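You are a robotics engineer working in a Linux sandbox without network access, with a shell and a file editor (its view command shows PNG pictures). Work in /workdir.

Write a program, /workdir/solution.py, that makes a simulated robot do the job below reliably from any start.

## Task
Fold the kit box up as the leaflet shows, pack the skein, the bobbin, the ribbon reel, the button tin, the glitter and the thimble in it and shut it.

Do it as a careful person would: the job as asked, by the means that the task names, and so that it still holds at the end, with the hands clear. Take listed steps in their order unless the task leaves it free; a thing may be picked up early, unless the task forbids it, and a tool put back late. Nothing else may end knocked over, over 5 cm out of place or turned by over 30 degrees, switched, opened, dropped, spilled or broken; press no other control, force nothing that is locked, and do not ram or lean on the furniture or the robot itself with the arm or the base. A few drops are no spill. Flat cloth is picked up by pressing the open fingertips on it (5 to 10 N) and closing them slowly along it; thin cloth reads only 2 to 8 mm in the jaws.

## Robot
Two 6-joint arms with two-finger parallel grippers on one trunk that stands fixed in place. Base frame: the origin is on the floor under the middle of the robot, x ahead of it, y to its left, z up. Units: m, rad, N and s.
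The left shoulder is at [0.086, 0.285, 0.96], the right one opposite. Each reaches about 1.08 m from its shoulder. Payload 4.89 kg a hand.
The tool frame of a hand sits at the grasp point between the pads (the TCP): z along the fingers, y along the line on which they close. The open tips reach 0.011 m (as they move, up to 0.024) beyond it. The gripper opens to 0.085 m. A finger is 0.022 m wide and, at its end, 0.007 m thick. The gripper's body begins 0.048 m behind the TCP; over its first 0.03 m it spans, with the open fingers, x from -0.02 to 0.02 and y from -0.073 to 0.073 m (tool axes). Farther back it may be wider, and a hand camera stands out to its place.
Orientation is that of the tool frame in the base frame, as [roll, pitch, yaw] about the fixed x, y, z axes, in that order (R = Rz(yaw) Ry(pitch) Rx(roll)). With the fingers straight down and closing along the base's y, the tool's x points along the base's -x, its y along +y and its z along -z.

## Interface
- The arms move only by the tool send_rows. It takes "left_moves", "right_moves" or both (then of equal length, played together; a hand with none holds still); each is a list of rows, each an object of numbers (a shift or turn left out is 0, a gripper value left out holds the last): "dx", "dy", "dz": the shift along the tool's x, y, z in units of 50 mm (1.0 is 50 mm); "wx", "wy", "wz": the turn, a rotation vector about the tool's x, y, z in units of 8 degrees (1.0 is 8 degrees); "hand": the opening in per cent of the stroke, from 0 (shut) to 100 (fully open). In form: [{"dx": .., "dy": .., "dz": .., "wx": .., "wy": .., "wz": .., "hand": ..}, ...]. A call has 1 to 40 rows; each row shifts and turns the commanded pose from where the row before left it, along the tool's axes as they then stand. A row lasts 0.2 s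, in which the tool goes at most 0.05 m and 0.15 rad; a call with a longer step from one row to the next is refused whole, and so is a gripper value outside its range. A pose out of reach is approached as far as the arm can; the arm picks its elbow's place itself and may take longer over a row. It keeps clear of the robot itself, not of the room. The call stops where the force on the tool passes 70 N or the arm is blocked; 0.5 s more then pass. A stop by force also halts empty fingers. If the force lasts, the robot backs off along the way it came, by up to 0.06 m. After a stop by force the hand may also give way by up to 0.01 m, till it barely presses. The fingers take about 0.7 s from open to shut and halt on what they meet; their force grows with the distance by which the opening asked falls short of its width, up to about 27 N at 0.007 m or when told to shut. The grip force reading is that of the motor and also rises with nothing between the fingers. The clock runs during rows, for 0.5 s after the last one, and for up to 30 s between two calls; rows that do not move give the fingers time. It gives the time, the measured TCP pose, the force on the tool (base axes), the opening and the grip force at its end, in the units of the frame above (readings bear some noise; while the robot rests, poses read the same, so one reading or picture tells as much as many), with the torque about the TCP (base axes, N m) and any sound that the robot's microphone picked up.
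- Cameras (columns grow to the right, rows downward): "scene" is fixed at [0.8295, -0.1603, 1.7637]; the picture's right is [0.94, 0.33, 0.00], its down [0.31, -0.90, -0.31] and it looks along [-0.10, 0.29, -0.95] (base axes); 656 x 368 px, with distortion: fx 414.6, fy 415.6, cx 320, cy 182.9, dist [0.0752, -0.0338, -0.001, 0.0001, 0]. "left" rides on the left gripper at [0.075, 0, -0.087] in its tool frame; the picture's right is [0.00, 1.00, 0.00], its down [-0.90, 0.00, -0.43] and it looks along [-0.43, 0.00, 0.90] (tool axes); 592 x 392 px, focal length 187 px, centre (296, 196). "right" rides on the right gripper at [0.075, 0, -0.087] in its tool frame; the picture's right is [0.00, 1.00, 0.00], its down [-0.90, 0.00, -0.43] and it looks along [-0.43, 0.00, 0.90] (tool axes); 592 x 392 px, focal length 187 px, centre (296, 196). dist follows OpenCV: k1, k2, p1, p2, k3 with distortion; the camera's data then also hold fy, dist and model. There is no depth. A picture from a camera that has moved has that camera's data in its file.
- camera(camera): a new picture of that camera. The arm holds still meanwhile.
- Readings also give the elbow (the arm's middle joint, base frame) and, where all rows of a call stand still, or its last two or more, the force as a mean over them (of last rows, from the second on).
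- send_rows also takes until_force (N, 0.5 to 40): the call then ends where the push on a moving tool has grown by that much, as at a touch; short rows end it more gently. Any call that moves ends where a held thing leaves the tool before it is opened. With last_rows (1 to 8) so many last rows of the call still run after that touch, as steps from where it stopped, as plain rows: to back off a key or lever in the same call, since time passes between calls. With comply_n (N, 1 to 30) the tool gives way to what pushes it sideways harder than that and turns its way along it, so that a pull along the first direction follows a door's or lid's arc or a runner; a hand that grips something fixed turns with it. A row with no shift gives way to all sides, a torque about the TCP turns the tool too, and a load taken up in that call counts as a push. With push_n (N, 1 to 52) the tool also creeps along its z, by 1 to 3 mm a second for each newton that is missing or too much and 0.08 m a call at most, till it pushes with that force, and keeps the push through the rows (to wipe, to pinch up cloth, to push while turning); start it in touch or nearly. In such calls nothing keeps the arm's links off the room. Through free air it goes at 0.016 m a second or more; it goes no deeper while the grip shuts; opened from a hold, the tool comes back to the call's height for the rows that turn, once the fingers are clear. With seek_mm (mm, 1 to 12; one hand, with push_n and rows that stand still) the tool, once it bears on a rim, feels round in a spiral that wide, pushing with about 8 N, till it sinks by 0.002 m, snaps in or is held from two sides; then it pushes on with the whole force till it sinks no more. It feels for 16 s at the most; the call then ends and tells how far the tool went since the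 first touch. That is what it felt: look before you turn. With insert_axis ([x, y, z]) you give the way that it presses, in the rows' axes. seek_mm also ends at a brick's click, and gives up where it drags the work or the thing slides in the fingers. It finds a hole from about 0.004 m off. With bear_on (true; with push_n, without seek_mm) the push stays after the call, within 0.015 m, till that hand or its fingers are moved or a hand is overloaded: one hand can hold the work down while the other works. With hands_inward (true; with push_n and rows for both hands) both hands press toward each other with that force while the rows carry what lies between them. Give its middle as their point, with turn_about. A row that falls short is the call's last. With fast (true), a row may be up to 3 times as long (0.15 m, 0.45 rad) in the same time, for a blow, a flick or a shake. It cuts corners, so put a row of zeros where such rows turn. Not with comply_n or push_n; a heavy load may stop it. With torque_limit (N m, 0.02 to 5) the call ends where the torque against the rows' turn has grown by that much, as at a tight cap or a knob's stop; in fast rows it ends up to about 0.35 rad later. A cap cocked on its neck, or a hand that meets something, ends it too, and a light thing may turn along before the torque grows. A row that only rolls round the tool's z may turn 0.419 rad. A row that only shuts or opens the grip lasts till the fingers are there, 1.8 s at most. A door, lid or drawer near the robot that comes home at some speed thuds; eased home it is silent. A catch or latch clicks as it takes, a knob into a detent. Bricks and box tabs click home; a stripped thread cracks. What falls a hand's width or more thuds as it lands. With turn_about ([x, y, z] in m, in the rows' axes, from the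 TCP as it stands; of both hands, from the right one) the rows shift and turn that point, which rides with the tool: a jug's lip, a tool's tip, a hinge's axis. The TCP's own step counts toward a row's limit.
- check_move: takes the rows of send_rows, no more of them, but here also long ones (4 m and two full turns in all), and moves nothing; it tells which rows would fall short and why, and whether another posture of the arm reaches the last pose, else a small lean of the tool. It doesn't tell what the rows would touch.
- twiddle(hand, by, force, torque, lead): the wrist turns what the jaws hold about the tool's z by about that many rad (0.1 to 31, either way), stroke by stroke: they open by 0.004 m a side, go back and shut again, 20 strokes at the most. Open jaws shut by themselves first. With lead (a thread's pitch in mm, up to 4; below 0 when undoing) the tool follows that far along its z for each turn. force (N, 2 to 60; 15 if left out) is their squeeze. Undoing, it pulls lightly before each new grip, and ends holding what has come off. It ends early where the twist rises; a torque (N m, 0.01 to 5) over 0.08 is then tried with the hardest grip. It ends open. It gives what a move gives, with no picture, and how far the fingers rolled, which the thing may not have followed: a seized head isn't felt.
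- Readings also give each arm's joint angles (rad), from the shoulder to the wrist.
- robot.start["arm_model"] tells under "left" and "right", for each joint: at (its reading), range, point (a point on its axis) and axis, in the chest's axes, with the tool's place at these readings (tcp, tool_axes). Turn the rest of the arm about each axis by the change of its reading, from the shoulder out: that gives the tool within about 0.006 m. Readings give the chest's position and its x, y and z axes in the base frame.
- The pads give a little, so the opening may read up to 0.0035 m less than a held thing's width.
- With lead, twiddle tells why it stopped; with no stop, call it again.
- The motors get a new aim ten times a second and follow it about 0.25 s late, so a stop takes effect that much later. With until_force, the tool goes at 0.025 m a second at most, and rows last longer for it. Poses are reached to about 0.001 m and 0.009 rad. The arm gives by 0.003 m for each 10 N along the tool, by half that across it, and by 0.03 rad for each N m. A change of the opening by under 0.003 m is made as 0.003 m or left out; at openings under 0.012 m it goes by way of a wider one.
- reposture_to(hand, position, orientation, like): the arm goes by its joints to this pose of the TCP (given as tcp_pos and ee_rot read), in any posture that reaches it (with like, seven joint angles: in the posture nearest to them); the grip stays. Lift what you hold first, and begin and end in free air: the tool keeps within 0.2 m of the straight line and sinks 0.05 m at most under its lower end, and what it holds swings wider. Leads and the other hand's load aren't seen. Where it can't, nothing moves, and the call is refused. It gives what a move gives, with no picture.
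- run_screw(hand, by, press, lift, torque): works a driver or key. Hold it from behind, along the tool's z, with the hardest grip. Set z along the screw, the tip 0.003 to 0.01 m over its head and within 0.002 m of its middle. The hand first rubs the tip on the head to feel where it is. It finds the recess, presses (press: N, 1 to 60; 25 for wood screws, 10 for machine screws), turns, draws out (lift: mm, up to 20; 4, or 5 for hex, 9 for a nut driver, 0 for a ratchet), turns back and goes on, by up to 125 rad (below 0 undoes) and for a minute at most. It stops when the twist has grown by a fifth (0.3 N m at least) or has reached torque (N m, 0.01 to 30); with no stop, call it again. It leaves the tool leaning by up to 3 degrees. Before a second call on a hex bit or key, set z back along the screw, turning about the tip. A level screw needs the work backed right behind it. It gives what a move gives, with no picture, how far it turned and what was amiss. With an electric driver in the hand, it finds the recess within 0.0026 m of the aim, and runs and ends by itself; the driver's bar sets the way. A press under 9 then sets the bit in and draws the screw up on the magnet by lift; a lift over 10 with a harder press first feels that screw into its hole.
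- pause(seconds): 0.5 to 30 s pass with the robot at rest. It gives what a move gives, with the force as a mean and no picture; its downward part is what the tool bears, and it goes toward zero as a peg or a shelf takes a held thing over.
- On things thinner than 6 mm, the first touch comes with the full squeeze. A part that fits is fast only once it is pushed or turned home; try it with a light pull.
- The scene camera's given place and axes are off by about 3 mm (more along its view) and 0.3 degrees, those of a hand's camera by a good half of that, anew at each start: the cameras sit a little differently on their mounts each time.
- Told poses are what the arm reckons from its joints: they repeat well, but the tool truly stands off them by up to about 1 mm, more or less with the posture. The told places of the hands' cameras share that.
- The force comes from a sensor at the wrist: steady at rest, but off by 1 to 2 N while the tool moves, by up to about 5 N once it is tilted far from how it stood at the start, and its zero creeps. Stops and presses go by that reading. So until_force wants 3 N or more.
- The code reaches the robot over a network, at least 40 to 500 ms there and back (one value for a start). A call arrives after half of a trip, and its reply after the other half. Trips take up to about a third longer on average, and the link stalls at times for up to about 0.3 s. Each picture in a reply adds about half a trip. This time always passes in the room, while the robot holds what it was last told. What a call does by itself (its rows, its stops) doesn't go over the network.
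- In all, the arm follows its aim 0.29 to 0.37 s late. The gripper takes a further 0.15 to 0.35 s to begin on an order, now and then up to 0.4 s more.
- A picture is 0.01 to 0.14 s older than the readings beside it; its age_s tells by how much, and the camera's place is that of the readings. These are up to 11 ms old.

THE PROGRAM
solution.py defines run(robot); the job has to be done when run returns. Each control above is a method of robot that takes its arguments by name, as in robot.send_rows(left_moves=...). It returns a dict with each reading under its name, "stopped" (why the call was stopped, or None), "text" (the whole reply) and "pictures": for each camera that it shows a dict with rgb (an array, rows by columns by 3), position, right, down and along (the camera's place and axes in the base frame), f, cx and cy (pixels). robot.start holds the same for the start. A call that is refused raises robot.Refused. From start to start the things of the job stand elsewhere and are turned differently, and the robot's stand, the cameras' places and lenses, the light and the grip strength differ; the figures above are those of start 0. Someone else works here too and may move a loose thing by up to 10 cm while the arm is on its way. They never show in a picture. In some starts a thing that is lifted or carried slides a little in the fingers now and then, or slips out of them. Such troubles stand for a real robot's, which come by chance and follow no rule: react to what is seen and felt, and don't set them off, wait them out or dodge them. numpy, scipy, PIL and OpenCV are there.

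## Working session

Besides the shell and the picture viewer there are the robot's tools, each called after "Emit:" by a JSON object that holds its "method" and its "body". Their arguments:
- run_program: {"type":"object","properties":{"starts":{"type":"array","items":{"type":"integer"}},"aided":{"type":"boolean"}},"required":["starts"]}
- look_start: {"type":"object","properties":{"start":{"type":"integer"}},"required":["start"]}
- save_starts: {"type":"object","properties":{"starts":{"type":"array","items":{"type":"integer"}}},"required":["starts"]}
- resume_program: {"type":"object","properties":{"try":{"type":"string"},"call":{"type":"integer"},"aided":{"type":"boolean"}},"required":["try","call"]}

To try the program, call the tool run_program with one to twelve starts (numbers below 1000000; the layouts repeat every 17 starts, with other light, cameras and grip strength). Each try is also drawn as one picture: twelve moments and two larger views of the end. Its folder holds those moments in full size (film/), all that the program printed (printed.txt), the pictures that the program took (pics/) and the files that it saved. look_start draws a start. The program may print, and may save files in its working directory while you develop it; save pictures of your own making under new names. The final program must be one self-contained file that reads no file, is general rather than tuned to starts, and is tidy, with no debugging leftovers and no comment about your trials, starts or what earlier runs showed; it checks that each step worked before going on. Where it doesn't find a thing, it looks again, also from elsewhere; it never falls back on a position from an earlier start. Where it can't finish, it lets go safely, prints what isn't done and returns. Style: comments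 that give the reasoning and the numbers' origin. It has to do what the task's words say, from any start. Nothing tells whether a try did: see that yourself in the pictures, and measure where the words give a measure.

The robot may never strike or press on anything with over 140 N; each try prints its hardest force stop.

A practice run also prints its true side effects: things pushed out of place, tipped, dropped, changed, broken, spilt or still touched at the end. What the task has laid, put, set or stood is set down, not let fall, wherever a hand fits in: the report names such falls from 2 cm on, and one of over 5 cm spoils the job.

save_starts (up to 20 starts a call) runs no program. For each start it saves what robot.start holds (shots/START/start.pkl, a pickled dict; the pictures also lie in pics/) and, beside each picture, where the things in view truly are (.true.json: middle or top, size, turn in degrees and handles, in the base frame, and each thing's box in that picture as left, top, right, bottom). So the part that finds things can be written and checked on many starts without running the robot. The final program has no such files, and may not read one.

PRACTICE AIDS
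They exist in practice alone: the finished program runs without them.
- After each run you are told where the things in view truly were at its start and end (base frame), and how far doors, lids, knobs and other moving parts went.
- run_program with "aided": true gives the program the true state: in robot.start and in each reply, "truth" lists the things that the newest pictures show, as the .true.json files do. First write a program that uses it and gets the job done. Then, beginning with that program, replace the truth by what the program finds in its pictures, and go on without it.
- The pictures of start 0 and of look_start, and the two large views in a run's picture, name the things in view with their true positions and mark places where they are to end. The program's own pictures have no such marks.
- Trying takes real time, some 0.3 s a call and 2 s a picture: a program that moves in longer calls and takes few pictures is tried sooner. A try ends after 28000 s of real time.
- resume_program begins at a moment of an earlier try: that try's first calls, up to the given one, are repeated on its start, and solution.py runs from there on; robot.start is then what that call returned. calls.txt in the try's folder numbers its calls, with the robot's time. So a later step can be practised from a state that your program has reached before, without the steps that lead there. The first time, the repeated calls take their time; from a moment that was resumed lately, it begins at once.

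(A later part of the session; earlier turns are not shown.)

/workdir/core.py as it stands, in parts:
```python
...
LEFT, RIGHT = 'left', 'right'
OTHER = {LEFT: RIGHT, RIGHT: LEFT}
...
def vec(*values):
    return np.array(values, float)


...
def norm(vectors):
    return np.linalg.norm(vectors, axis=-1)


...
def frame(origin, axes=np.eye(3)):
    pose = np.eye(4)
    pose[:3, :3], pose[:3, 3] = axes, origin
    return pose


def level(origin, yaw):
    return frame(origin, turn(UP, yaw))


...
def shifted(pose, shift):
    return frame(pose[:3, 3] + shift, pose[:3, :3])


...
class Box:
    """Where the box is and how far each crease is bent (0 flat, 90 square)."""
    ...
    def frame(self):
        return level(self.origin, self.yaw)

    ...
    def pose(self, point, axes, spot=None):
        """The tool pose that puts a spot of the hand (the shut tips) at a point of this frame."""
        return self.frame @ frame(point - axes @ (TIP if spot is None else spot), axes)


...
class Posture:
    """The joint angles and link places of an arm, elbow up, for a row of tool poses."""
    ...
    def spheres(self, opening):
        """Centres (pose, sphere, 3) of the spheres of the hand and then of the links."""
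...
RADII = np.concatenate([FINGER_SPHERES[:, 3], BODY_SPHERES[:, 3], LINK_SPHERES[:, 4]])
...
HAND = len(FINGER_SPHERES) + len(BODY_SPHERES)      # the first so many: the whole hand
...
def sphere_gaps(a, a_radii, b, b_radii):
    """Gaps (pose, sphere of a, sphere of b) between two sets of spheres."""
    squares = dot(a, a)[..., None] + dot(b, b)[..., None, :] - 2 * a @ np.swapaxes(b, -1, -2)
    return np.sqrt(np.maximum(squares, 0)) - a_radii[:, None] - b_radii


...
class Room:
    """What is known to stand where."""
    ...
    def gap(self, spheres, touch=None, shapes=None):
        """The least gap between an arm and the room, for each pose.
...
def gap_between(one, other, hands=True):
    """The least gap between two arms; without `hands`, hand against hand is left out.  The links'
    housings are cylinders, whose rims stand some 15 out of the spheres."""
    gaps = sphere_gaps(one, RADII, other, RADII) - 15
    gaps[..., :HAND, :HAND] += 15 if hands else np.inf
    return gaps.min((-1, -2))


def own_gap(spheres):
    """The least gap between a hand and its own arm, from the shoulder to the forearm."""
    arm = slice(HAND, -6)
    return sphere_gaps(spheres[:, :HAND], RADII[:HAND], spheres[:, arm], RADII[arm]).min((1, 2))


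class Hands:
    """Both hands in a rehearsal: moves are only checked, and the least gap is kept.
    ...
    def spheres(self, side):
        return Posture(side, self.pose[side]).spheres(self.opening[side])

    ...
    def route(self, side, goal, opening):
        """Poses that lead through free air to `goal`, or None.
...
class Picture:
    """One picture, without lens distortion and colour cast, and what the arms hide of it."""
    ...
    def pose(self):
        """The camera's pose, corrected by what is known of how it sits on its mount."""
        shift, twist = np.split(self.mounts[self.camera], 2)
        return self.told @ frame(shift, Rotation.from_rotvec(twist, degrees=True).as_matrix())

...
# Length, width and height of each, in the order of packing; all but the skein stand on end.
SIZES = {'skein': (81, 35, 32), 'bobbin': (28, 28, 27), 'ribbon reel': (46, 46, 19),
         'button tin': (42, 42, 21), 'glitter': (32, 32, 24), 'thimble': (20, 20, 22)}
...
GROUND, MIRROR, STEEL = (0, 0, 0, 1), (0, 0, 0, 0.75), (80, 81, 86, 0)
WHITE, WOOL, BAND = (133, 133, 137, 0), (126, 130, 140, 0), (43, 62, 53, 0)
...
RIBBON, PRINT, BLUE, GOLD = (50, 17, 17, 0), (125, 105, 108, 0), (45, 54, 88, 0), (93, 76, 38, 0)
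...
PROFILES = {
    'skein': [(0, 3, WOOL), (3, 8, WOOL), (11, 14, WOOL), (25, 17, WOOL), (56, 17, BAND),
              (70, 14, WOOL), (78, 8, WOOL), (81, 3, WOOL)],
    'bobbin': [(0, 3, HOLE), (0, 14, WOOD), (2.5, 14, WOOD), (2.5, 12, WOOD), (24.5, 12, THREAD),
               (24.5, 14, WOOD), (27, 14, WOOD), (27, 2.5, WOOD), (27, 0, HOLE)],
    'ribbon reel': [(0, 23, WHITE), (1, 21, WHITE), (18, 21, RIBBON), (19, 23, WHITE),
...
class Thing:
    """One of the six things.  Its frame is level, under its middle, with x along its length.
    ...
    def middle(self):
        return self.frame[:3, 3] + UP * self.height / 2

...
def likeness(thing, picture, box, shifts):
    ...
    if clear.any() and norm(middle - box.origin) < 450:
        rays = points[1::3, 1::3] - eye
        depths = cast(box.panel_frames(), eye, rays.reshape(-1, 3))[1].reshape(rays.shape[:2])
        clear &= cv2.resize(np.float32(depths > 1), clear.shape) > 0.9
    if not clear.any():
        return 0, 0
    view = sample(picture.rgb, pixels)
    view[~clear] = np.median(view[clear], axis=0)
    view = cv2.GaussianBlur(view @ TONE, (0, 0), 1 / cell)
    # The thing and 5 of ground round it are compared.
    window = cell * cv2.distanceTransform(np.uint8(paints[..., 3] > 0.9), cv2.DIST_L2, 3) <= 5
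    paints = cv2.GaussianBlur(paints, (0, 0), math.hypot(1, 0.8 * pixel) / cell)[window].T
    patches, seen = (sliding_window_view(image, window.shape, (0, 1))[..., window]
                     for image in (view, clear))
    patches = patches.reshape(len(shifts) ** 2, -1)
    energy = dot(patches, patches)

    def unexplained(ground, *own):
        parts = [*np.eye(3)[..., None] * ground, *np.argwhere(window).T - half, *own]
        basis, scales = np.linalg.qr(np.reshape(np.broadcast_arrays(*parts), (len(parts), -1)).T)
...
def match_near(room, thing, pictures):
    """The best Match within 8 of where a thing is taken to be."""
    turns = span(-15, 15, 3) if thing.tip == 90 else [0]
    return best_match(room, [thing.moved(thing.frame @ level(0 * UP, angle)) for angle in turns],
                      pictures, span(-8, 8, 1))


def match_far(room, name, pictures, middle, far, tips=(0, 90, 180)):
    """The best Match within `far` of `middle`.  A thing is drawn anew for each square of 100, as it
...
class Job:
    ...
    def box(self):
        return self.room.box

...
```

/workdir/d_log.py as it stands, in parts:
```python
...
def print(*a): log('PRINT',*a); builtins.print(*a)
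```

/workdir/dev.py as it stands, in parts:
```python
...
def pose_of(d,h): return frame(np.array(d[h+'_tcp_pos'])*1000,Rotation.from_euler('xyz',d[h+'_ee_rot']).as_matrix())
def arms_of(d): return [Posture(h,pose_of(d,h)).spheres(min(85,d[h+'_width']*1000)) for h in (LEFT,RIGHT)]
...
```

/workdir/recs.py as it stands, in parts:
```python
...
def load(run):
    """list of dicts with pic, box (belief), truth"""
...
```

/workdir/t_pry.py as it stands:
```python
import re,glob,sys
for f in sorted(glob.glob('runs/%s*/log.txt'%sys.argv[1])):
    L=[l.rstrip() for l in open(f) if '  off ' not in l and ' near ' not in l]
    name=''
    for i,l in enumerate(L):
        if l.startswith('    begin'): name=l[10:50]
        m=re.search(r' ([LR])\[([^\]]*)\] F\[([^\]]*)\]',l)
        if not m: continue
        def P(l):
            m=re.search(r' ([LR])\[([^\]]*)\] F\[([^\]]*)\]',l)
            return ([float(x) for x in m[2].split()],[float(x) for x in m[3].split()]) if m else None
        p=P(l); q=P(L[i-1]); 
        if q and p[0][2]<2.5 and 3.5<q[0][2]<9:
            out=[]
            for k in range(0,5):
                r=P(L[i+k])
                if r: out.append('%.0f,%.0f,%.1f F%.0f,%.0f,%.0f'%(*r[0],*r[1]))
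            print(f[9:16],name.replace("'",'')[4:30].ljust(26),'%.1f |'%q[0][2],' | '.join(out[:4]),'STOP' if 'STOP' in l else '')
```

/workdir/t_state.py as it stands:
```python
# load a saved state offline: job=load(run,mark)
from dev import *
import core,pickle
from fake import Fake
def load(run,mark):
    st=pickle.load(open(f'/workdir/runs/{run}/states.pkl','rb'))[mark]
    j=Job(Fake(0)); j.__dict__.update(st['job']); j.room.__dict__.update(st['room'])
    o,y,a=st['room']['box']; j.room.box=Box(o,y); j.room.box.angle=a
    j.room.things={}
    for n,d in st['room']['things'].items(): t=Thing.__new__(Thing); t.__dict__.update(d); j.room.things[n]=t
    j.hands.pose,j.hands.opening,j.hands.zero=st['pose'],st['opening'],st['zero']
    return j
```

```bash
cd /workdir && cat t_m5.py; cat t_m.py | head -50; grep -h " near " runs/060*/log.txt runs/071*/log.txt | awk '{n=$2; if($2=="ribbon"||$2=="button"){n=$2; tip=$4; v=$5}else{tip=$3; v=$4}; split(v,a,"/"); if((tip==0||n=="skein")&&a[2]>=1) print n, a[1]}' > tmp/o1; python - <<'EOF'
import numpy as np,collections
D=collections.defaultdict(list)
for l in open('/workdir/tmp/o1'): n,v=l.split(); D[n].append(float(v))
for n,v in D.items(): print(n,len(v),np.percentile(v,[1,3,10,25,50,90]).round(2))
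EOF
```

```text
from t_data import *
import sys
rooms={}
for run in sys.argv[1:]:
    R=load(run)[:10]; room=Room(); e=R[-1]; 
    st=pickle.load(open(glob.glob(f'runs/{run}*')[0]+'/states.pkl','rb')); st=st.get('items') or st['survey']
    room.__dict__.update(st['room']); o,y,a=st['room']['box']; room.box=Box(o,y); room.things={}
    R=[e for e in R if e['n']<=st['n']]; pics=[e['pic'] for e in R]; T={}
    for p in pics: p.mounts=st['job']['mounts']
    for e in R: T.update(e['truth'])
    out=[]; t0=time.time()
    for n in SIZES:
        m=match_far(room,n,pics,carry(room.table,(450,350,0)),550,[0]); t=true_thing(T[n])
        sec=None
        room.things['x']=t
        sec=match_far(room,n,pics,t.middle(),150,[0]); del room.things['x']
        room.things[n]=m.thing
        out.append(f"{n[:4]} {m.likeness:.2f}/{m.views:.1f} e{norm(m.thing.frame[:2,3]-t.frame[:2,3]):.0f}"+(f" {(azimuth(m.thing.frame[:3,0])-T[n]['yaw']+90)%180-90:.0f}d" if n=='skein' else '')+f" 2nd {sec.likeness:.2f}")
    print(run,len(pics),f'{time.time()-t0:.0f}s',' | '.join(out),flush=True)
from t_data import *
def plan_view(picture, box, middle, half, cell):
    offsets=np.arange(-half,half+1)*cell
    points=grid(frame(middle),offsets,offsets); pixels=picture.project(points)
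    return sample(picture.rgb,pixels), sample(picture.clear,pixels)
import os
FLOOR=float(os.environ.get('FL',2)); LUM=float(os.environ.get('LUM',0.4)); SLOPE=int(os.environ.get('SL',1)); RINGW=float(os.environ.get('RW',4)); BL=float(os.environ.get('BL',1))
TONE=(np.eye(3)-(1-LUM)/3).astype(np.float32)
def likeness(thing,picture,box,far,cell):
    eye=picture.pose[:3,3]
    paints=thing.drawn(eye,cell); covered=(paints[...,3]<0.95).astype(np.uint8)
    half=len(covered)//2
    view,seen=plan_view(picture,box,thing.middle(),half+far,cell)
    pixel=norm(eye-thing.middle())/picture.focal[0]
    view=np.where(seen[...,None]>0.9,view,np.median(view[seen>0.9],axis=0) if (seen>0.9).any() else 0).astype(np.float32)
    view=cv2.GaussianBlur(view@TONE,(0,0),BL/cell)
    paints=cv2.GaussianBlur(paints,(0,0),math.hypot(BL,0.8*pixel)/cell)
    k=2*round((RINGW+pixel)/cell)+1
    window=cv2.dilate(covered,cv2.getStructuringElement(cv2.MORPH_ELLIPSE,(k,k))).astype(np.float32)
    slopes=[np.repeat(s[...,None],3,2) for s in np.indices(window.shape)-half][:2*SLOPE]
    def explained(parts):
        basis,r=np.linalg.qr(np.stack([(part*window[...,None]).ravel() for part in parts],1))
        basis=(basis*np.sign(np.diag(r))).T.reshape(-1,*window.shape,3).astype(np.float32)
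        return np.array([cv2.matchTemplate(view,b,cv2.TM_CCORR) for b in basis])
    def over(image,kernel): return cv2.filter2D(image,-1,kernel)[half:-half,half:-half]
    n=window.sum()
    energy=over((view**2).sum(2),window)
    plain=energy-(explained([*np.eye(3),*slopes])**2).sum(0)
    fit=explained([*paints[None,...,3:]*np.eye(3)[:,None,None],*slopes,paints[...,:3]@TONE]); fit[-1]=fit[-1].clip(0)
    left=energy-(fit**2).sum(0)
    return (plain-left)/(plain+3*n*FLOOR**2), over(seen,window)/n
def cases():
    for run in RUNS:
        for i,e in enumerate(load(run)):
            pic=e['pic']; b=e['box']
            if b is None: continue
            for n in SIZES:
                t=e['truth'].get(n)
                if not t: continue
                c=1000*vec(*t['centre']); d=c-pic.pose[:3,3]; el=np.degrees(np.arcsin(-d[2]/norm(d)))
                if c[2]>760 or el<35 or norm(d)/pic.focal[0]>3: continue
                th=true_thing(t); o=th.outline(th.frame[None])[0]
                if sample(pic.clear,pic.project(np.stack([o,o+th.height*UP]))).mean()<0.9: continue
                if 'kit box' in e['truth']: b=true_box(e)
                if (cast(b.panel_frames(),pic.pose[:3,3],(d/norm(d))[None])[0][0] not in (0,1)): continue
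                yield run,i,e,th,el,norm(d)/pic.focal[0],b
def slim(p):
    q=copy.copy(p); q.rgb=np.clip(p.rgb,0,255).astype(np.uint8); q.clear=p.clear.astype(np.uint8); del q.redness,q.excess; return q
def fat(p):
    q=copy.copy(p); q.rgb=p.rgb.astype(np.float32); q.clear=p.clear.astype(np.float32); return q
skein 133 [0.12 0.57 0.71 0.79 0.83 0.88]
bobbin 141 [0.66 0.7  0.77 0.82 0.85 0.9 ]
ribbon 141 [0.3  0.4  0.61 0.69 0.79 0.9 ]
button 178 [0.21 0.34 0.37 0.54 0.62 0.78]
glitter 183 [0.64 0.67 0.72 0.77 0.82 0.91]
thimble 203 [0.26 0.31 0.45 0.62 0.7  0.87]
```

```bash
cd /workdir && cat > t_tin0.py <<'EOF'
from dev import *
import recs,glob
def slim(p):
    q=copy.copy(p); q.rgb=np.clip(p.rgb,0,255).astype(np.uint8); q.clear=p.clear.astype(np.uint8); del q.redness,q.excess; return q
out=[]; rng=np.random.default_rng(0)
for f in sorted(glob.glob('runs/060*/states.pkl')+glob.glob('runs/071*/states.pkl')):
    run=f.split('/')[1]; S=pickle.load(open(f,'rb')); st=S['find the blank and the six things']
    rec=pickle.load(open(f'runs/{run}/rec.pkl','rb'))
    files=sorted(x[:-4] for x in glob.glob(f'runs/{run}/pics/*.png') if '/000_' not in x)
    L=[]
    for e,fn in zip(rec,files):
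        cam,s=list(e['pictures'].items())[0]
        if not fn.endswith(cam): break
        tt=e.get('truth') or []; tt=tt.get('things',tt) if isinstance(tt,dict) else tt; T={t['name']:t for t in tt}
        if cam=='scene' or 'button tin' not in T or e['box'] is None: continue
        c=1000*vec(*T['button tin']['centre']); d=c-1000*vec(*s['position'])
        if c[2]<760 and norm(d)<320 and -d[2]/norm(d)>0.75: L.append((e,fn,T,cam,s))
    for k in rng.permutation(len(L))[:7]:
        e,fn,T,cam,s=L[k]
        p=Picture(dict(s,rgb=cv2.imread(fn+'.png')[:,:,::-1].copy()),cam,arms_of(e),st['job']['mounts'])
        out.append(dict(run=run,n=e['n'],pic=slim(p),T=T,box=e['box'],table=st['room']['table'],leaflet=st['room']['leaflet']))
pickle.dump(out,open('tmp/tin.pkl','wb')); print(len(out))
EOF
cat > t_tin.py <<'EOF'
from dev import *
import sys
C=pickle.load(open('tmp/tin.pkl','rb'))
def fat(p):
    q=copy.copy(p); q.rgb=p.rgb.astype(np.float32); q.clear=p.clear.astype(np.float32); return q
def test(name='button tin',false=True):
    good,bad,err=[],[],[]
    for i,c in enumerate(C):
        if name not in c['T']: continue
        room=Room(); room.table,room.leaflet=c['table'],c['leaflet']; room.box=Box(*c['box'][:2]); room.box.angle=c['box'][2]
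        t=c['T'][name]; th=Thing(name,level(vec(*1000*vec(*t['centre'][:2]),740),t['yaw'])); p=fat(c['pic'])
        m=match_near(room,th,[p])
        if m.views<0.9: continue
        good.append(m.likeness); err.append(norm(m.thing.frame[:2,3]-th.frame[:2,3]))
        if false and i%3==0:
            room.things['x']=th; bad.append(match_far(room,name,[p],th.middle(),150,[0]).likeness)
    print(len(good),'true',np.percentile(good,[0,3,10,25,50]).round(2),'err',np.percentile(err,[50,90,100]).round(1),'false',np.percentile(bad or [0],[50,90,100]).round(2),flush=True)
if __name__=='__main__': test()
EOF
export OMP_NUM_THREADS=1 OPENBLAS_NUM_THREADS=1; python t_tin0.py; time python t_tin.py
```

```text
157
114 true [0.28 0.36 0.49 0.57 0.72] err [1.4 2.2 7. ] false [0.27 0.37 0.49]
real	0m5.548s
user	0m4.948s
sys	0m0.202s
```

```bash
cd /workdir && cat > t_x.py <<'EOF'
from t_tin import *
import inspect
src=inspect.getsource(core.likeness)
def use(s):
    exec(s,core.__dict__)
print('base'); test()
for r in (13,15,16.5):
    B2=(45,54,88,-0.05)
    core.PROFILES['button tin']=[(0,20,STEEL),(19,21,MIRROR),(21,20,STEEL),(21,18,WHITE),(21,r,BLUE),(21,0,B2)]
    use(src.replace("    paints = cv2.GaussianBlur(paints","    window &= paints[..., 3] > -0.02\n    paints = cv2.GaussianBlur(paints"))
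    print('hole',r); test()
core.PROFILES['button tin']=[(0,20,STEEL),(19,21,MIRROR),(21,20,STEEL),(21,18,WHITE),(21,0,BLUE)]
for b in (1.6,2.4):
    use(src.replace("1 / cell)",f"{b} / cell)").replace("hypot(1,",f"hypot({b},"))
    print('blur',b)
    for n in ('button tin','thimble','ribbon reel'): test(n)
use(src); print('base')
for n in ('thimble','ribbon reel'): test(n)
for col in ((55,62,95,0),(60,68,98,0)):
    core.PROFILES['button tin']=[(0,20,STEEL),(19,21,MIRROR),(21,20,STEEL),(21,18,WHITE),(21,14,BLUE),(21,0,col)]
    print(col); test()
EOF
export OMP_NUM_THREADS=1 OPENBLAS_NUM_THREADS=1; time python t_x.py
```

```text
base
114 true [0.28 0.36 0.49 0.57 0.72] err [1.4 2.2 7. ] false [0.27 0.37 0.49]
hole 13
113 true [0.34 0.46 0.65 0.74 0.83] err [1.  2.2 4.1] false [0.26 0.42 0.53]
hole 15
113 true [0.3  0.47 0.61 0.67 0.82] err [1.4 2.2 4.1] false [0.3  0.51 0.61]
hole 16.5
113 true [0.28 0.39 0.48 0.55 0.8 ] err [1.4 2.2 4.1] false [0.43 0.58 0.64]
blur 1.6
114 true [0.32 0.39 0.51 0.61 0.74] err [1.4 2.2 7. ] false [0.28 0.39 0.52]
81 true [0.   0.29 0.51 0.69 0.8 ] err [ 1.4  4.1 11.3] false [0.36 0.47 0.55]
81 true [0.29 0.55 0.65 0.78 0.86] err [1.4 3.  3.2] false [0.38 0.53 0.64]
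blur 2.4
114 true [0.38 0.42 0.52 0.65 0.77] err [1.4 2.8 7. ] false [0.32 0.44 0.57]
82 true [0.   0.35 0.53 0.69 0.83] err [ 1.4  4.1 11.3] false [0.42 0.52 0.6 ]
81 true [0.23 0.57 0.66 0.8  0.88] err [1.4 3.2 4.1] false [0.41 0.55 0.67]
base
81 true [0.   0.25 0.47 0.66 0.77] err [ 1.4  4.1 11.3] false [0.32 0.42 0.51]
81 true [0.32 0.53 0.64 0.77 0.83] err [1.4 3.2 3.2] false [0.36 0.5  0.61]
(55, 62, 95, 0)
113 true [0.33 0.36 0.52 0.58 0.74] err [1.4 2.2 4.1] false [0.29 0.37 0.51]
(60, 68, 98, 0)
113 true [0.31 0.4  0.53 0.58 0.75] err [1.  2.2 4.1] false [0.3  0.39 0.53]
real	0m58.508s
user	0m49.301s
sys	0m0.403s
```

```bash
cd /workdir && cat > t_x.py <<'EOF'
from t_state import *
j=load('071_start34','pack the ribbon reel')
rec=pickle.load(open('runs/071_start34/rec.pkl','rb')); e=rec[-1]; print(e['n'])
for s in OTHER: j.hands.pose[s]=pose_of(e,s); j.hands.opening[s]=1000*e[s+'_width']; print(s,j.hands.pose[s][:3,3],Posture(s,j.hands.pose[s]).joints,Posture(s,j.hands.pose[s]).spare)
j.room.things.pop('button tin')
h=Hands(j.room,j.hands.pose,j.hands.opening)
L,R=h.spheres(LEFT),h.spheres(RIGHT)
print('between',gap_between(L,R),'room',j.room.gap(L),j.room.gap(R))
home=j.hands.home(LEFT); H=Posture(LEFT,home).spheres(85); print('home',gap_between(H,R),j.room.gap(H),own_gap(H),Posture(LEFT,home).joints)
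t=time.time(); r=h.route(LEFT,home,85); print(r is None,time.time()-t)
g=sphere_gaps(L,RADII,R,RADII)[0]; print(np.unravel_index(g.argmin(),g.shape),HAND,len(RADII))
print(j.room.leaflet[:3,3], j.room.table[:3,3])
EOF
export OMP_NUM_THREADS=1 OPENBLAS_NUM_THREADS=1; python t_x.py; ls runs/071_start34/film
```

```text
369
left [828.5 290.7 912.9] [[-0.01  0.76  1.11  1.87  1.57 -0.79]] [7.14]
right [766.2 182.8 765.7] [[ 0.59  1.26  0.59  2.02  1.68 -2.56]] [3.68]
between [19.74] room [85.] [2.47]
home [275.12] [85.] [104.61] [[-0.38 -0.38  1.98  1.6   1.57 -0.38]]
True 1.6675794124603271
(np.int64(23), np.int64(35)) 40 62
[738.85 409.47 739.7 ] [234.41  -6.77 739.7 ]
00_0s.png
01_26s.png
02_94s.png
03_120s.png
04_157s.png
05_197s.png
06_277s.png
07_347s.png
08_431s.png
09_536s.png
10_742s.png
11_836s.png
```

```bash
cd /workdir && cat >> t_x.py <<'EOF'
for d in [(0,0,1),(0,1,0),(1,0,0),(0,1,1),(1,1,1),(-1,1,1),(-1,1,0)]:
    d=vec(*d)/norm(vec(*d)); P=np.array([shifted(h.pose[LEFT],k*d) for k in range(0,260,20)]); po=Posture(LEFT,P); S=po.spheres(85)
    print(d,gap_between(S,R).round(),j.room.gap(S).round().clip(max=99))
print(j.box.angle)
EOF
export OMP_NUM_THREADS=1 OPENBLAS_NUM_THREADS=1; python t_x.py | tail -8
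```

```text
[0. 0. 1.] [ 20.  15.  16.  18.  24.  33.  43.  49.  58.  69.  83.  97. 113.] [85. 85. 85. 85. 85. 85. 85. 85. 85. 85. 85. 85. 85.]
[0. 1. 0.] [ 20.  33.  49.  65.  82. 100. 118. 137. 156. 175. 194. 213. 233.] [ 85.  85.  85.  85.  71.  51.  32.  14.  -0.  -8. -18. -21. -24.]
[1. 0. 0.] [ 20.  34.  41.  48.  59.  73.  87. 101. 102. 101. 100.  99.  98.] [85. 85. 85. 85. 85. 85. 85. 75. 74. 73. 62. 42. 22.]
[0.   0.71 0.71] [ 20.  26.  36.  48.  61.  75.  90. 107. 124. 141. 159. 178. 196.] [85. 85. 85. 85. 85. 85. 85. 85. 85. 78. 75. 76. 81.]
[0.58 0.58 0.58] [ 20.  33.  48.  64.  81.  98. 116. 134. 152. 161. 165. 170. 174.] [85. 85. 85. 85. 85. 85. 85. 85. 85. 85. 85. 85. 85.]
[-0.58  0.58  0.58] [ 20.  17.  19.  24.  33.  44.  57.  71.  87. 103. 121. 138. 154.] [85. 85. 85. 85. 85. 85. 85. 85. 85. 85. 81. 75. 72.]
[-0.71  0.71  0.  ] [ 20.  21.  25.  33.  44.  58.  72.  88. 105. 122. 140. 158. 177.] [85. 85. 85. 85. 85. 77. 63. 49. 35. 22.  9. -1. -6.]
{'floor': 0.0, 'right side': 89.5, 'right front ear': 89.5, 'right back ear': np.float64(93.89934415742356), 'left side': 89.5, 'left front ear': 89.5, 'left back ear': np.float64(92.24358788465433), 'front wall': 89.5, 'wall top': 89.5, 'inner wall': 89.5, 'back wall': np.float64(37.276824819447526), 'lid': np.float64(-1.0734800218213587), 'flap': np.float64(71.64615779617621), 'right wing': np.float64(91.10957685087203), 'left wing': np.float64(93.48854215482636)}
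```

```bash
cd /workdir && awk '/===== fold the right wing/{p=1} /===== fold the left wing/{p=0} p' runs/071_start46/log.txt | grep -v "  off \|File \|self\.\|\^\^\| near " | cut -c1-230 | head -50; python t_pry.py 071 | cut -c1-200 | head -90
```

```text
===== fold the right wing call 192
    begin 2.7 bend ['left', 'left wing', -20, 0, 0] least 79 (array([-235.,  -22.,    7.]), [0.0, 0.37, -0.93])
193 t424 L[-214.9  148.3   79. ] F[ 1. -1. -0.] w0.0  
194 t426 R[-235.   -22.8   76.7] F[ 0. -1.  0.] w0.0  
195   pic left true@[ 1.2 -0.5] -0.2 tilt0 rbe=92 ls=90 lbe=93 rw=92
196   pic right true@[ 1.2 -0.5] -0.2 tilt0 rbe=92 ls=90 lbe=93 rw=92
    locate 2 True ['412/489'] est@[585.9 201.1 740.1] 7.9 rs=90 rfe=90 rbe=94 ls=90 lfe=90 lbe=93 fw=90 wt=90 iw=90 rw=92 | true@[0.2 0.9] 0.1 tilt0 rbe=92 ls=90 lbe=93 rw=92
    begin 2.7 bend ['left', 'left wing', -20, 0, 0] least 79 (array([-235.,  -22.,    7.]), [0.0, 0.37, -0.93])
197 t428 R[-234.8  -22.    75.6] F[ 0. -0.  0.] w0.0  
198 t429 R[-235.1  -22.1   11.9] F[0. 0. 0.] w0.0  
199 t431 R[-235.2  -22.1    6.4] F[-7. -4. 33.] w0.0  
200 t432 L[-215.3  148.2   79.2] F[ 0.  0. -0.] w0.0 r[-235.2  -22.1    6.4] F[-7. -4. 33.] w0.0  
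201 t434 L[-215.2  148.2    5.1] F[-0.  1.  0.] w0.0 r[-235.1  -22.1    6.4] F[-6. -4. 33.] w0.0  
202 t437 L[-213.7  148.1   -0.3] F[ 0. -0.  1.] w0.0 STOP stopped in row 8 (left hand): the force on the tool passed its limit at 70  ['stopped in row 8 (left hand): the force on the tool passed its limit at 70 N (the readings are
PRINT The left wing gave trouble: stopped in row 8 (left hand): the force on the tool passed its limit at 70 N (the readings are from after the stop)
203 t440 R[-235.2  -50.4  124. ] F[ 0.  1. -0.] w0.0  
204 t442 L[-214.1  148.5  124.1] F[-1.  0. -0.] w0.0  
205   pic left true@[0.2 0.9] 0.1 tilt0 rbe=92 ls=90 lbe=93 rw=92
206   pic right true@[0.2 0.9] 0.1 tilt0 rbe=92 ls=90 lbe=93 rw=92
    locate 2 True ['444/578', '66/75'] est@[586.2 201.1 740.1] 7.9 rs=90 rfe=90 rbe=95 ls=90 lfe=90 lbe=93 fw=90 wt=90 iw=90 rw=93 | true@[-0.   0.9] 0.1 tilt0 rbe=92 ls=90 lbe=93 rw=92
PRINT The left wing is 84 degrees short
    begin 2.3 bend ['left', 'left wing', -20, 0, 0] least 79 (array([-235.,  -22.,    7.]), [0.0, 0.37, -0.93])
207 t446 L[-215.9  147.6   79.6] F[ 0. -0.  0.] w0.0  
208 t448 R[-235.   -22.1   75.7] F[0. 0. 0.] w0.0  
209   pic left true@[-0.   0.9] 0.1 tilt0 rbe=92 ls=90 lbe=93 rw=92
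210   pic right true@[-0.   0.9] 0.1 tilt0 rbe=92 ls=90 lbe=93 rw=92
    locate 2 True ['406/489'] est@[586.5 201.1 740.1] 7.9 rs=90 rfe=90 rbe=95 ls=90 lfe=90 lbe=93 fw=90 wt=90 iw=90 rw=93 | true@[-0.3  1. ] 0.1 tilt0 rbe=92 ls=90 lbe=93 rw=92
    begin 2.3 bend ['left', 'left wing', -20, 0, 0] least 79 (array([-235.,  -22.,    7.]), [0.0, 0.37, -0.93])
211 t450 R[-235.1  -22.1   75.8] F[ 0. -0.  0.] w0.0  
212 t451 R[-235.7  -22.2   12.5] F[ 0.  0. -0.] w0.0  
213 t453 R[-235.4  -22.1    6.5] F[-7. -4. 33.] w0.0  
214 t454 L[-216.6  147.7   79.9] F[-0.  0.  0.] w0.0 r[-235.4  -22.1    6.5] F[-7. -4. 32.] w0.0  
215 t456 L[-216.   147.1    6.1] F[-0. -0. -0.] w0.0 r[-235.4  -22.1    6.5] F[-8. -4. 33.] w0.0  
216 t458 L[-215.7  147.7   -0.4] F[-1.  1. 12.] w0.0 r[-235.4  -22.     6.5] F[-7. -4. 32.] w0.0  
217 t460 L[-215.6  144.     0.6] F[-0. -1. -0.] w0.0 r[-235.3  -22.     6.5] F[-7. -4. 32.] w0.0  
218 t461 L[-214.8  139.3    0.2] F[ 2. 22.  0.] w0.0 r[-234.9  -23.5    6.4] F[-6. -9. 33.] w0.0  
219 t464 L[-214.9  123.5   30.8] F[-0. 11.  8.] w0.0 r[-234.9  -23.7    6.4] F[-6. -8. 31.] w0.0  
220 t466 L[-215.5  146.1   21.5] F[-0. -1. -1.] w0.0 r[-234.8  -23.7    6.4] F[-6. -8. 33.] w0.0  
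221 t471 L[-215.6   66.5   15.9] F[-2.  2.  2.] w0.0 r[-234.8  -23.6    6.4] F[-6. -8. 32.] w0.0  
222 t476 r[-234.7  -23.5    6.4] F[-6. -8. 32.] w0.0  
223 t478 L[-216.   115.2   91.7] F[ 0. -0. -1.] w0.0 r[-234.6  -23.4    6.4] F[-5. -8. 32.] w0.0  
224 t480 R[-235.2  -21.8   76.1] F[-0. -0. -1.] w0.0  
225   pic left true@[ 0.5 -0.2] 0.1 tilt0 rbe=92 ls=90 lbe=93 rw=91 lw=92
226   pic right true@[ 0.5 -0.2] 0.1 tilt0 rbe=92 ls=90 lbe=93 rw=91 lw=92
    locate 2 True ['408/510', '51/79'] est@[587.5 200.1 740.1] 7.9 rs=90 rfe=90 rbe=95 ls=90 lfe=90 lbe=93 fw=90 wt=90 iw=90 rw=93 lw=93 | true@[-0.3  1. ] 0.1 tilt0 rbe=92 ls=90 lbe=93 rw=91 lw=92
start34 bend [right, right side, 0 6.4 | 1,-160,-0.0 F-0,-0,7 | 1,-158,0.3 F0,-1,2 | 1,-153,0.4 F-2,-15,5 | 2,-135,38.7 F-2,-14,9 
start34 bend [left, left side, 0,  6.2 | 0,160,0.5 F-2,1,9 | 0,157,0.4 F-0,2,2 | 1,151,0.6 F-1,18,2 | 2,132,37.5 F-0,10,6 
start34 raise_front [left, -1] lea 5.4 | 210,7,0.5 F-1,1,9 | 207,7,0.5 F3,-0,4 | 203,9,1.1 F20,3,0 | 203,9,1.1 F18,4,0 
start34 bend [right, right wing, 0 5.3 | -234,-148,-4.7 F-0,-0,0 | -234,-142,-2.1 F-1,-0,-0 | -234,-140,-2.1 F-0,-16,3 | -234,-124,30.0 F-1,-12,6 
start34 bend [left, left wing, -20 4.9 | -215,147,0.4 F-4,-0,16 | -215,144,1.1 F-0,-0,0 | -213,139,1.2 F1,21,0 | -213,139,1.0 F2,17,2 
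start34 bend [left, flap, 0, 0, 0] 4.4 | -361,-0,0.3 F-3,2,15 | -358,-0,0.7 F-1,-0,0 | -351,1,0.9 F-14,1,1 | -351,0,0.9 F-15,1,2 
start35 touch [left, 90] least 85  4.1 | -30,-0,2.0 F-0,-0,4 | -30,-0,2.0 F-2,-1,8 | -30,-0,1.9 F-2,-1,11 | -30,-0,88.2 F0,-0,-1 
start35 bend [right, right side, 0 5.8 | 1,-160,0.5 F-2,-3,8 | 0,-156,0.4 F1,-1,2 | 1,-152,0.5 F1,-19,6 | 2,-134,39.1 F-2,-16,10 
start35 bend [left, left side, 0,  5.3 | -0,158,-0.0 F-3,-2,10 | 0,156,0.2 F0,1,2 | 0,151,0.5 F1,19,1 | 1,132,38.6 F-1,12,7 
start35 raise_front [left, -1] lea 5.4 | 209,7,-0.1 F-3,-0,8 | 206,7,-0.1 F1,-1,1 | 202,9,1.2 F20,3,-0 | 202,9,1.1 F16,4,-0 
start35 bend [right, right wing, 0 4.7 | -235,-148,-4.3 F1,0,1 | -235,-142,-2.0 F1,1,-1 | -234,-139,-3.3 F1,-17,1 | -235,-124,30.2 F1,-11,7 
start35 bend [left, left wing, -20 5.6 | -215,147,0.3 F-3,0,16 | -216,144,1.5 F-0,1,0 | -214,139,1.2 F-1,21,0 | -214,139,1.1 F0,15,1 
start35 bend [right, flap, 20, 0,  4.5 | -362,-19,0.3 F-0,-4,11 | -358,-19,0.3 F-2,-1,3 | -352,-20,0.5 F-14,-1,5 | -352,-20,0.5 F-14,-1,5 
start36 bend [right, right side, - 6.2 | -19,-160,0.0 F-0,-0,7 | -19,-157,-0.1 F-0,-2,4 | -18,-151,0.1 F-2,-17,5 | -18,-134,38.5 F-3,-15,10 
start36 bend [left, left side, 0,  6.5 | 1,160,0.1 F-2,0,9 | 0,156,0.6 F-1,0,1 | 0,152,0.9 F-1,18,1 | 1,134,39.6 F-2,14,9 
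start39 bend [right, right side, 0 6.5 | -0,-160,-0.0 F0,-0,6 | -0,-157,0.2 F0,-1,1 | -0,-151,0.2 F1,-15,3 | -0,-130,36.1 F0,0,-0 
start39 bend [right, right side, 0 5.8 | 0,-160,0.1 F-1,-2,9 | 0,-157,0.1 F-1,-1,2 | 0,-150,0.1 F1,-15,4 | 1,-149,0.0 F0,-19,5 
start39 bend [left, left side, 20, 6.0 | -19,160,-0.7 F-3,-1,8 | -19,157,-0.6 F-0,1,2 | -20,152,-0.4 F-4,16,1 | -19,133,37.7 F-2,11,6 
start39 raise_front [right, 1] lea 5.7 | 211,-8,0.1 F-3,-2,10 | 208,-8,0.1 F1,0,2 | 203,-10,0.6 F16,-1,0 | 179,-9,43.0 F9,-3,8 
start39 bend [right, right wing, 0 4.3 | -234,-147,-0.0 F-0,-1,15 | -234,-144,0.1 F-0,0,0 | -234,-139,0.5 F0,-18,4 | -234,-126,29.9 F1,-20,12 
start39 bend [left, left wing, 0,  4.4 | -235,148,-0.5 F-3,1,13 | -235,144,-0.3 F1,0,0 | -235,139,0.3 F0,18,0 | -234,123,28.8 F1,9,4 
start41 bend [right, right side, 0 6.1 | -0,-161,0.4 F-1,-1,8 | -0,-157,0.4 F-0,-1,2 | 0,-152,0.7 F-0,-15,5 | 1,-134,38.3 F1,-15,9 
start41 bend [left, left side, 0,  6.8 | -1,161,-0.2 F-5,1,9 | -1,157,0.4 F-0,0,-0 | -1,152,0.4 F-1,16,2 | -1,135,38.7 F-2,13,7 
start41 raise_front [right, 1] lea 5.2 | 210,-8,0.5 F-1,-1,9 | 206,-8,0.5 F0,-0,1 | 203,-10,0.7 F19,-2,0 | 176,-8,40.5 F5,-1,2 
start41 bend [right, right wing, 0 4.3 | -234,-147,-5.1 F-0,0,0 | -235,-141,-1.4 F-1,-1,0 | -235,-140,-1.2 F1,-22,6 | -235,-140,-1.2 F1,-17,5 
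start41 bend [left, left wing, 0,  5.7 | -236,147,-0.1 F-2,2,11 | -236,144,0.2 F0,1,0 | -236,139,0.8 F1,18,1 | -236,125,31.3 F-2,17,10 
start41 bend [left, flap, 0, 0, 0] 6.2 | -362,0,-0.2 F-0,1,8 | -359,-0,-0.2 F-1,0,2 | -352,0,0.0 F-11,0,3 | -351,1,0.2 F-16,0,7 
start42 bend [right, right side, 0 6.2 | -0,-160,0.2 F1,-0,7 | 0,-157,0.3 F1,-2,4 | 1,-152,0.4 F1,-18,6 | 1,-134,38.6 F-1,-15,9 
start42 bend [left, left side, 0,  6.1 | -0,159,0.6 F-4,-1,10 | -0,156,0.7 F-1,1,1 | 0,151,0.8 F-1,18,0 | 0,134,39.7 F-2,15,9 
start42 raise_front [left, -1] lea 6.4 | 211,7,0.6 F-3,-0,8 | 208,7,0.9 F3,-1,4 | 202,8,1.0 F18,1,2 | 177,8,40.2 F6,0,2 
start42 bend [right, right wing, 0 5.9 | -235,-149,0.1 F0,-2,10 | -235,-146,0.4 F-0,-2,4 | -235,-139,0.4 F1,-16,6 | -236,-121,28.6 F0,-0,1 
start42 bend [right, right wing, 0 5.8 | -235,-149,0.2 F0,-1,8 | -235,-146,0.2 F1,-3,5 | -235,-139,0.2 F1,-15,6 | -235,-138,0.1 F-0,-20,8 
start42 bend [left, left wing, 20, 6.1 | -254,147,0.4 F-1,-0,9 | -253,144,0.7 F-0,1,1 | -255,140,1.5 F-3,19,-0 | -254,124,31.9 F-1,11,4 
start42 bend [left, flap, -20, 0,  5.7 | -360,21,0.3 F-3,-2,16 | -357,21,2.1 F-1,1,-1 | -351,22,0.8 F-17,4,1 | -338,22,31.4 F-18,3,11 
start43 bend [right, right side, 0 5.9 | 0,-160,0.1 F-1,-1,7 | 0,-157,0.2 F0,-1,2 | 1,-152,0.3 F1,-17,4 | 1,-134,39.0 F-0,-15,9 
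start43 bend [left, left side, 0,  5.8 | 0,160,0.1 F-4,-1,10 | 0,156,0.3 F0,0,2 | 1,152,1.0 F1,17,2 | 0,134,39.3 F-2,15,9 
start43 raise_front [left, -1] lea 5.9 | 211,8,0.4 F-1,1,9 | 207,8,0.7 F2,0,1 | 203,10,1.1 F19,3,0 | 176,8,40.6 F6,1,2 
start43 bend [right, right wing, 0 5.3 | -236,-148,-0.1 F-1,-1,12 | -236,-144,0.3 F-0,0,-1 | -236,-139,0.7 F-2,-17,5 | -236,-126,31.0 F-2,-19,11 
start43 bend [left, left wing, -20 5.7 | -214,146,-0.0 F-3,-1,16 | -214,143,1.6 F1,1,1 | -213,139,0.6 F2,22,2 | -213,139,0.5 F1,18,1 
start43 bend [right, flap, 20, 180 4.8 | -363,-20,0.0 F-0,-3,12 | -359,-20,0.3 F-1,-0,2 | -352,-20,0.4 F-13,-2,4 | -351,-20,0.3 F-15,-1,4 
start46 touch [right, 270] least 8 4.2 | -30,-0,1.3 F-0,0,0 | -30,-0,-0.2 F-1,-0,4 | -30,-0,-0.2 F-2,-1,8 | -30,-0,-0.3 F-2,-2,10 
start46 bend [right, right side, 0 6.1 | 0,-160,0.2 F-3,-2,8 | 1,-156,0.1 F1,-1,2 | 1,-151,0.2 F1,-14,2 | 1,-151,0.3 F0,-16,2 
start46 bend [left, left side, 0,  6.7 | -1,161,-0.6 F-1,1,8 | -1,157,-0.6 F-1,1,1 | 0,152,0.2 F-1,16,2 | 0,134,38.9 F-2,13,8 
start46 raise_front [left, -1] lea 5.6 | 210,9,-0.9 F-1,0,5 | 206,9,-0.6 F0,0,1 | 203,11,0.7 F18,4,-1 | 178,11,44.6 F8,6,8 
start46 bend [right, right wing, 0 5.7 | -235,-148,-4.2 F0,-0,0 | -235,-140,-1.9 F1,-1,-0 | -235,-139,-1.5 F-0,-20,5 | -235,-139,-1.6 F-1,-16,4 
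start46 bend [left, left wing, -20 5.1 | -214,148,-0.3 F0,-0,1 | -235,-50,124.0 F0,1,-0 | -214,148,124.1 F-1,0,-0 STOP
start46 bend [left, left wing, -20 6.1 | -216,148,-0.4 F-1,1,12 | -216,144,0.6 F-0,-1,-0 | -215,139,0.2 F2,22,0 | -215,124,30.8 F-0,11,8 
start46 bend [right, flap, 0, 0, 0 4.7 | -362,-0,-4.8 F-0,-0,0 | -355,-0,-2.2 F-1,0,0 | -351,0,-2.0 F-11,-1,2 | -350,-0,-2.1 F-14,-1,2 
start47 touch [right, 270] least 8 4.0 | -30,-0,1.9 F1,-1,3 | -30,-0,1.7 F1,-3,10 | -30,-1,88.1 F1,-0,-0 | 203,78,188.3 F0,-0,-0 
start47 bend [right, right side, 0 6.1 | -0,-161,0.2 F1,-2,10 | -1,-158,0.8 F0,-1,0 | -0,-149,0.8 F-1,-10,1 | -1,-149,0.7 F-1,-14,4 
start47 bend [left, left side, 0,  5.3 | 0,160,-0.5 F-4,2,9 | 0,156,-0.6 F0,1,3 | 0,152,-0.1 F-1,18,3 | 0,135,37.9 F-2,17,11 
start47 raise_front [right, 1] lea 6.3 | 210,-8,0.8 F-1,-0,9 | 206,-7,0.7 F1,0,1 | 205,-11,2.5 F23,-3,0 | 205,-11,1.4 F17,-4,1 
start47 bend [left, left wing, 0,  4.8 | -234,147,-0.5 F-1,1,10 | -235,143,-0.4 F0,0,-0 | -235,139,-0.2 F1,20,4 | -235,139,-0.2 F1,20,4 
start47 bend [left, flap, 0, 0, 0] 5.3 | -362,-0,-0.4 F-3,1,11 | -358,-1,-0.3 F0,-1,-0 | -351,-0,0.1 F-12,0,1 | -350,-0,-0.1 F-14,-0,2 
start48 bend [right, right side, 0 5.6 | -0,-160,-0.5 F-4,-1,7 | -0,-157,-0.6 F0,-1,1 | 1,-152,-0.3 F-0,-18,4 | 1,-134,38.6 F-2,-15,10 
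start48 bend [left, left side, 0,  5.1 | 0,160,0.0 F-1,1,12 | 1,157,0.1 F0,1,2 | 1,152,0.2 F0,18,1 | 2,132,37.0 F-0,10,6 
start48 raise_front [left, -1] lea 6.1 | 209,7,0.7 F-1,1,7 | 206,7,0.5 F2,0,3 | 201,9,0.8 F18,3,-0 | 178,9,44.5 F9,3,9 
start48 bend [right, right wing, 0 6.6 | -235,-148,-0.6 F-0,-3,6 | -235,-145,-0.7 F-0,-1,1 | -234,-138,-0.5 F1,-16,6 | -235,-125,30.5 F1,-14,7 
start48 bend [left, left wing, 0,  5.7 | -234,147,-0.0 F-2,-1,9 | -234,144,-0.0 F-0,2,2 | -235,140,0.9 F1,20,0 | -235,140,0.7 F0,17,1 
start48 bend [left, flap, -20, 0,  5.7 | -361,20,-0.4 F-2,-3,12 | -358,20,0.9 F0,0,-0 | -352,21,0.2 F-16,4,3 | -338,21,31.2 F-16,1,11 
start49 bend [right, right side, 0 6.5 | 0,-160,-0.2 F-0,0,5 | -0,-157,-0.2 F-0,-2,2 | 0,-151,0.0 F-2,-15,5 | 0,-134,38.6 F-2,-12,6 
start49 bend [left, left side, 0,  6.1 | -0,160,-0.2 F-3,-2,10 | -0,156,0.2 F0,-1,-0 | 0,152,0.5 F1,17,2 | 0,134,39.0 F-0,14,10 
start49 raise_front [left, -1] lea 6.3 | 210,8,0.0 F-1,1,7 | 206,7,0.1 F1,-0,1 | 201,9,1.8 F19,3,-0 | 177,9,43.6 F9,2,8 
start49 bend [right, right wing, 0 5.4 | -236,-148,-4.8 F-0,-0,-0 | -235,-141,-1.8 F0,-0,0 | -235,-140,-1.6 F-1,-17,3 | -236,-125,30.6 F-2,-17,11 
start49 bend [left, left wing, -20 5.7 | -216,147,-0.2 F-2,1,12 | -216,144,0.2 F-0,-0,0 | -215,139,0.9 F2,22,1 | -215,139,0.7 F1,18,1 
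start49 bend [right, flap, 0, 0, 0 4.7 | -363,0,-0.5 F-1,-3,12 | -360,-0,-0.1 F-1,-0,1 | -352,-1,0.0 F-12,1,2 | -351,-1,0.0 F-14,-1,2 
start50 bend [right, right side, 0 5.9 | 0,-160,0.4 F-1,-0,7 | 1,-158,0.3 F0,-2,3 | 1,-153,0.7 F-1,-16,4 | 1,-135,39.1 F-1,-13,8 
start50 bend [left, left side, 0,  5.1 | -0,161,-0.0 F-4,1,12 | -0,157,0.6 F-0,1,-1 | 0,151,0.6 F1,16,2 | -0,134,37.7 F-1,16,7 
start50 raise_front [left, -1] lea 4.4 | 210,8,-0.1 F-1,0,10 | 208,8,0.1 F2,0,3 | 203,10,0.6 F18,2,-1 | 178,10,43.0 F9,2,8 
start50 bend [right, right wing, 0 5.3 | -236,-148,-4.0 F0,-1,0 | -236,-142,-2.1 F1,-1,0 | -236,-140,-2.4 F1,-20,1 | -236,-140,-2.4 F2,-16,-0 
start50 bend [left, left wing, 0,  3.7 | -235,148,-0.1 F-4,0,18 | -235,144,1.1 F0,-1,-0 | -235,139,0.5 F2,17,2 | -235,127,29.9 F1,21,13 
start50 bend [right, flap, 0, 0, 0 4.2 | -362,-0,0.0 F-2,-2,12 | -359,-0,0.3 F-2,1,1 | -352,-0,0.4 F-15,-2,5 | -339,-0,29.1 F-15,-2,8 
```

```bash
cd /workdir && cat runs/071_start46/printed.txt; sed -n 200,204p runs/071_start46/calls.txt | cut -c1-300; grep -h "passed its limit" runs/0[4-7]*/log.txt | grep -v "^PRINT\|Trouble" | cut -c1-330 | head -20; grep -l "passed its limit" runs/0[4-7]*/log.txt
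```

```text
The left wing gave trouble: stopped in row 8 (left hand): the force on the tool passed its limit at 70 N (the readings are from after the stop)
The left wing is 84 degrees short
The box is folded, packed and shut.
200 432.1 s send_rows
201 434.4 s send_rows
202 436.6 s send_rows
203 439.5 s send_rows
204 442.1 s send_rows
215 t389 L[-355.8   -0.3    0.2] F[ 0. -1.  0.] w0 r[-203.5   -0.2    7.2] F[ 0. -0.  4.] w0 STOP stopped in row 5 (left hand): the force on the tool passed its limit at 70 N (the readings are from after the stop); the commanded pose is now the measured one ['stops so far: 1, the hardest at 70 N', 'stopped in row 5 (left hand): 
208 t385 L[-360.4    0.2   -0.3] F[0. 0. 0.] w0 STOP stopped in row 4 (left hand): the force on the tool passed its limit at 70 N (the readings are from after the stop); the commanded pose is now the measured one ['stops so far: 1, the hardest at 70 N', 'stopped in row 4 (left hand): the force on the tool passed its limit at 70 
221 t401 L[-354.2    0.6   -0.2] F[-0. -1.  1.] w0 r[-204.1    0.3    7. ] F[-1. -1.  4.] w0 STOP stopped in row 6 (left hand): the force on the tool passed its limit at 70 N (the readings are from after the stop); the commanded pose is now the measured one ['stops so far: 2, the hardest at 70 N', 'stopped in row 6 (left hand): 
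183 t324 L[53.6  0.7 36.8] F[0. 1. 2.] w0 R[ 96.7 -16.    5.2] F[ 0.  1. -3.] w0 STOP stopped in row 2 (left hand): the force on the tool passed its limit at 72  ['stopped in row 2 (left hand): the force on the tool passed its limit at 72 N (the readings are from after the stop) (hand on the other arm); the commanded pose is now
185 t328 l[ 50.3   0.3 157.4] F[-1.  2.  3.] w0 R[106.2 -24.3  57.9] F[ 3. -2. -4.] w0 STOP stopped in row 8 (right hand): the force on the tool passed its limit at 80 ['stopped in row 8 (right hand): the force on the tool passed its limit at 80 N (the readings are from after the stop) (hand on the other arm); the commanded pose
211 t364 L[50.3  1.2 36.4] F[1. 1. 1.] w0 STOP stopped in row 9 (left hand): the force on the tool passed its limit at 74  ['stopped in row 9 (left hand): the force on the tool passed its limit at 74 N (the readings are from after the stop) (hand on the other arm); the commanded pose is now the']
216 t372 R[ 76.1 -63.4 130.7] F[-1. -0. -1.] w85 STOP stopped in row 6 (right hand): the force on the tool passed its limit at 72 ['stopped in row 6 (right hand): the force on the tool passed its limit at 72 N (the readings are from after the stop) (hand on the other arm); the commanded pose is now th']
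194 t388 L[-213.7  148.3    1.1] F[1. 0. 0.] w0 STOP stopped in row 2 (left hand): the force on the tool passed its limit at 70  ['stopped in row 2 (left hand): the force on the tool passed its limit at 70 N (the readings are from after the stop); the commanded pose is now the measured one']
207 t404 L[-214.9  147.6    0.3] F[1. 1. 2.] w0 r[-233.9  -20.6    8.1] F[-0. -1.  3.] w0 STOP stopped in row 2 (left hand): the force on the tool passed its limit at 70  ['stopped in row 2 (left hand): the force on the tool passed its limit at 70 N (the readings are from after the stop); the commanded pose is now the measured o
220 t420 L[-215.6  147.5    0.8] F[-2. -0.  0.] w0 r[-233.4  -22.2    8.1] F[-1. -0.  4.] w0 STOP stopped in row 2 (left hand): the force on the tool passed its limit at 70  ['stopped in row 2 (left hand): the force on the tool passed its limit at 70 N (the readings are from after the stop); the commanded pose is now the measure
209 t433 L[-215.7  148.4    0.4] F[-0.  0.  0.] w0 r[-234.1  -22.5    7.3] F[-2. -1.  4.] w0 STOP stopped in row 2 (left hand): the force on the tool passed its limit at 70  ['stopped in row 2 (left hand): the force on the tool passed its limit at 70 N (the readings are from after the stop); the commanded pose is now the measure
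222 t450 L[-215.4  147.6    0.4] F[-0. -0.  1.] w0 r[-234.2  -21.8    7.2] F[-1. -1.  3.] w0 STOP stopped in row 2 (left hand): the force on the tool passed its limit at 70  ['stopped in row 2 (left hand): the force on the tool passed its limit at 70 N (the readings are from after the stop); the commanded pose is now the measure
235 t468 L[-215.   147.6    1.1] F[-1. -0.  1.] w0 r[-234.   -21.3    7.3] F[-1.  0.  4.] w0 STOP stopped in row 2 (left hand): the force on the tool passed its limit at 70  ['stopped in row 2 (left hand): the force on the tool passed its limit at 70 N (the readings are from after the stop); the commanded pose is now the measure
248 t486 L[-214.2  148.1    2.9] F[2. 0. 3.] w0 r[-234.3  -21.6    7.3] F[0. 2. 3.] w0 STOP stopped in row 2 (left hand): the force on the tool passed its limit at 70  ['stopped in row 2 (left hand): the force on the tool passed its limit at 70 N (the readings are from after the stop); the commanded pose is now the measured one'
156 t343 L[48.9  3.8 40.4] F[-4.  0. 10.] w0.0 r[100.4  -9.8  61.5] F[ 0. -2.  5.] w0.0 STOP stopped in row 6 (left hand): the force on the tool passed its limit at 73  ['stopped in row 6 (left hand): the force on the tool passed its limit at 73 N (the readings are from after the stop); the commanded pose is now the measured one
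188 t389 L[56.4 -4.   9.9] F[-2. -1.  2.] w0.0 R[96.5 -7.1 52.9] F[2. 1. 4.] w0.0 STOP stopped in row 6 (right hand): the force on the tool passed its limit at 70 ['stopped in row 6 (right hand): the force on the tool passed its limit at 70 N (the readings are from after the stop); the commanded pose is now the measured one']
158 t343 L[48.3  4.  38.9] F[ 1. -0.  0.] w0.0 STOP stopped in row 6 (left hand): the force on the tool passed its limit at 73  ['stopped in row 6 (left hand): the force on the tool passed its limit at 73 N (the readings are from after the stop); the commanded pose is now the measured one']
202 t437 L[-213.7  148.1   -0.3] F[ 0. -0.  1.] w0.0 STOP stopped in row 8 (left hand): the force on the tool passed its limit at 70  ['stopped in row 8 (left hand): the force on the tool passed its limit at 70 N (the readings are from after the stop); the commanded pose is now the measured one']
runs/044_start0/log.txt
runs/044_start9/log.txt
runs/045_start16/log.txt
runs/054_start2/log.txt
runs/054_start6/log.txt
runs/060_start17/log.txt
runs/065_start17/log.txt
runs/067_start17/log.txt
runs/071_start46/log.txt
```

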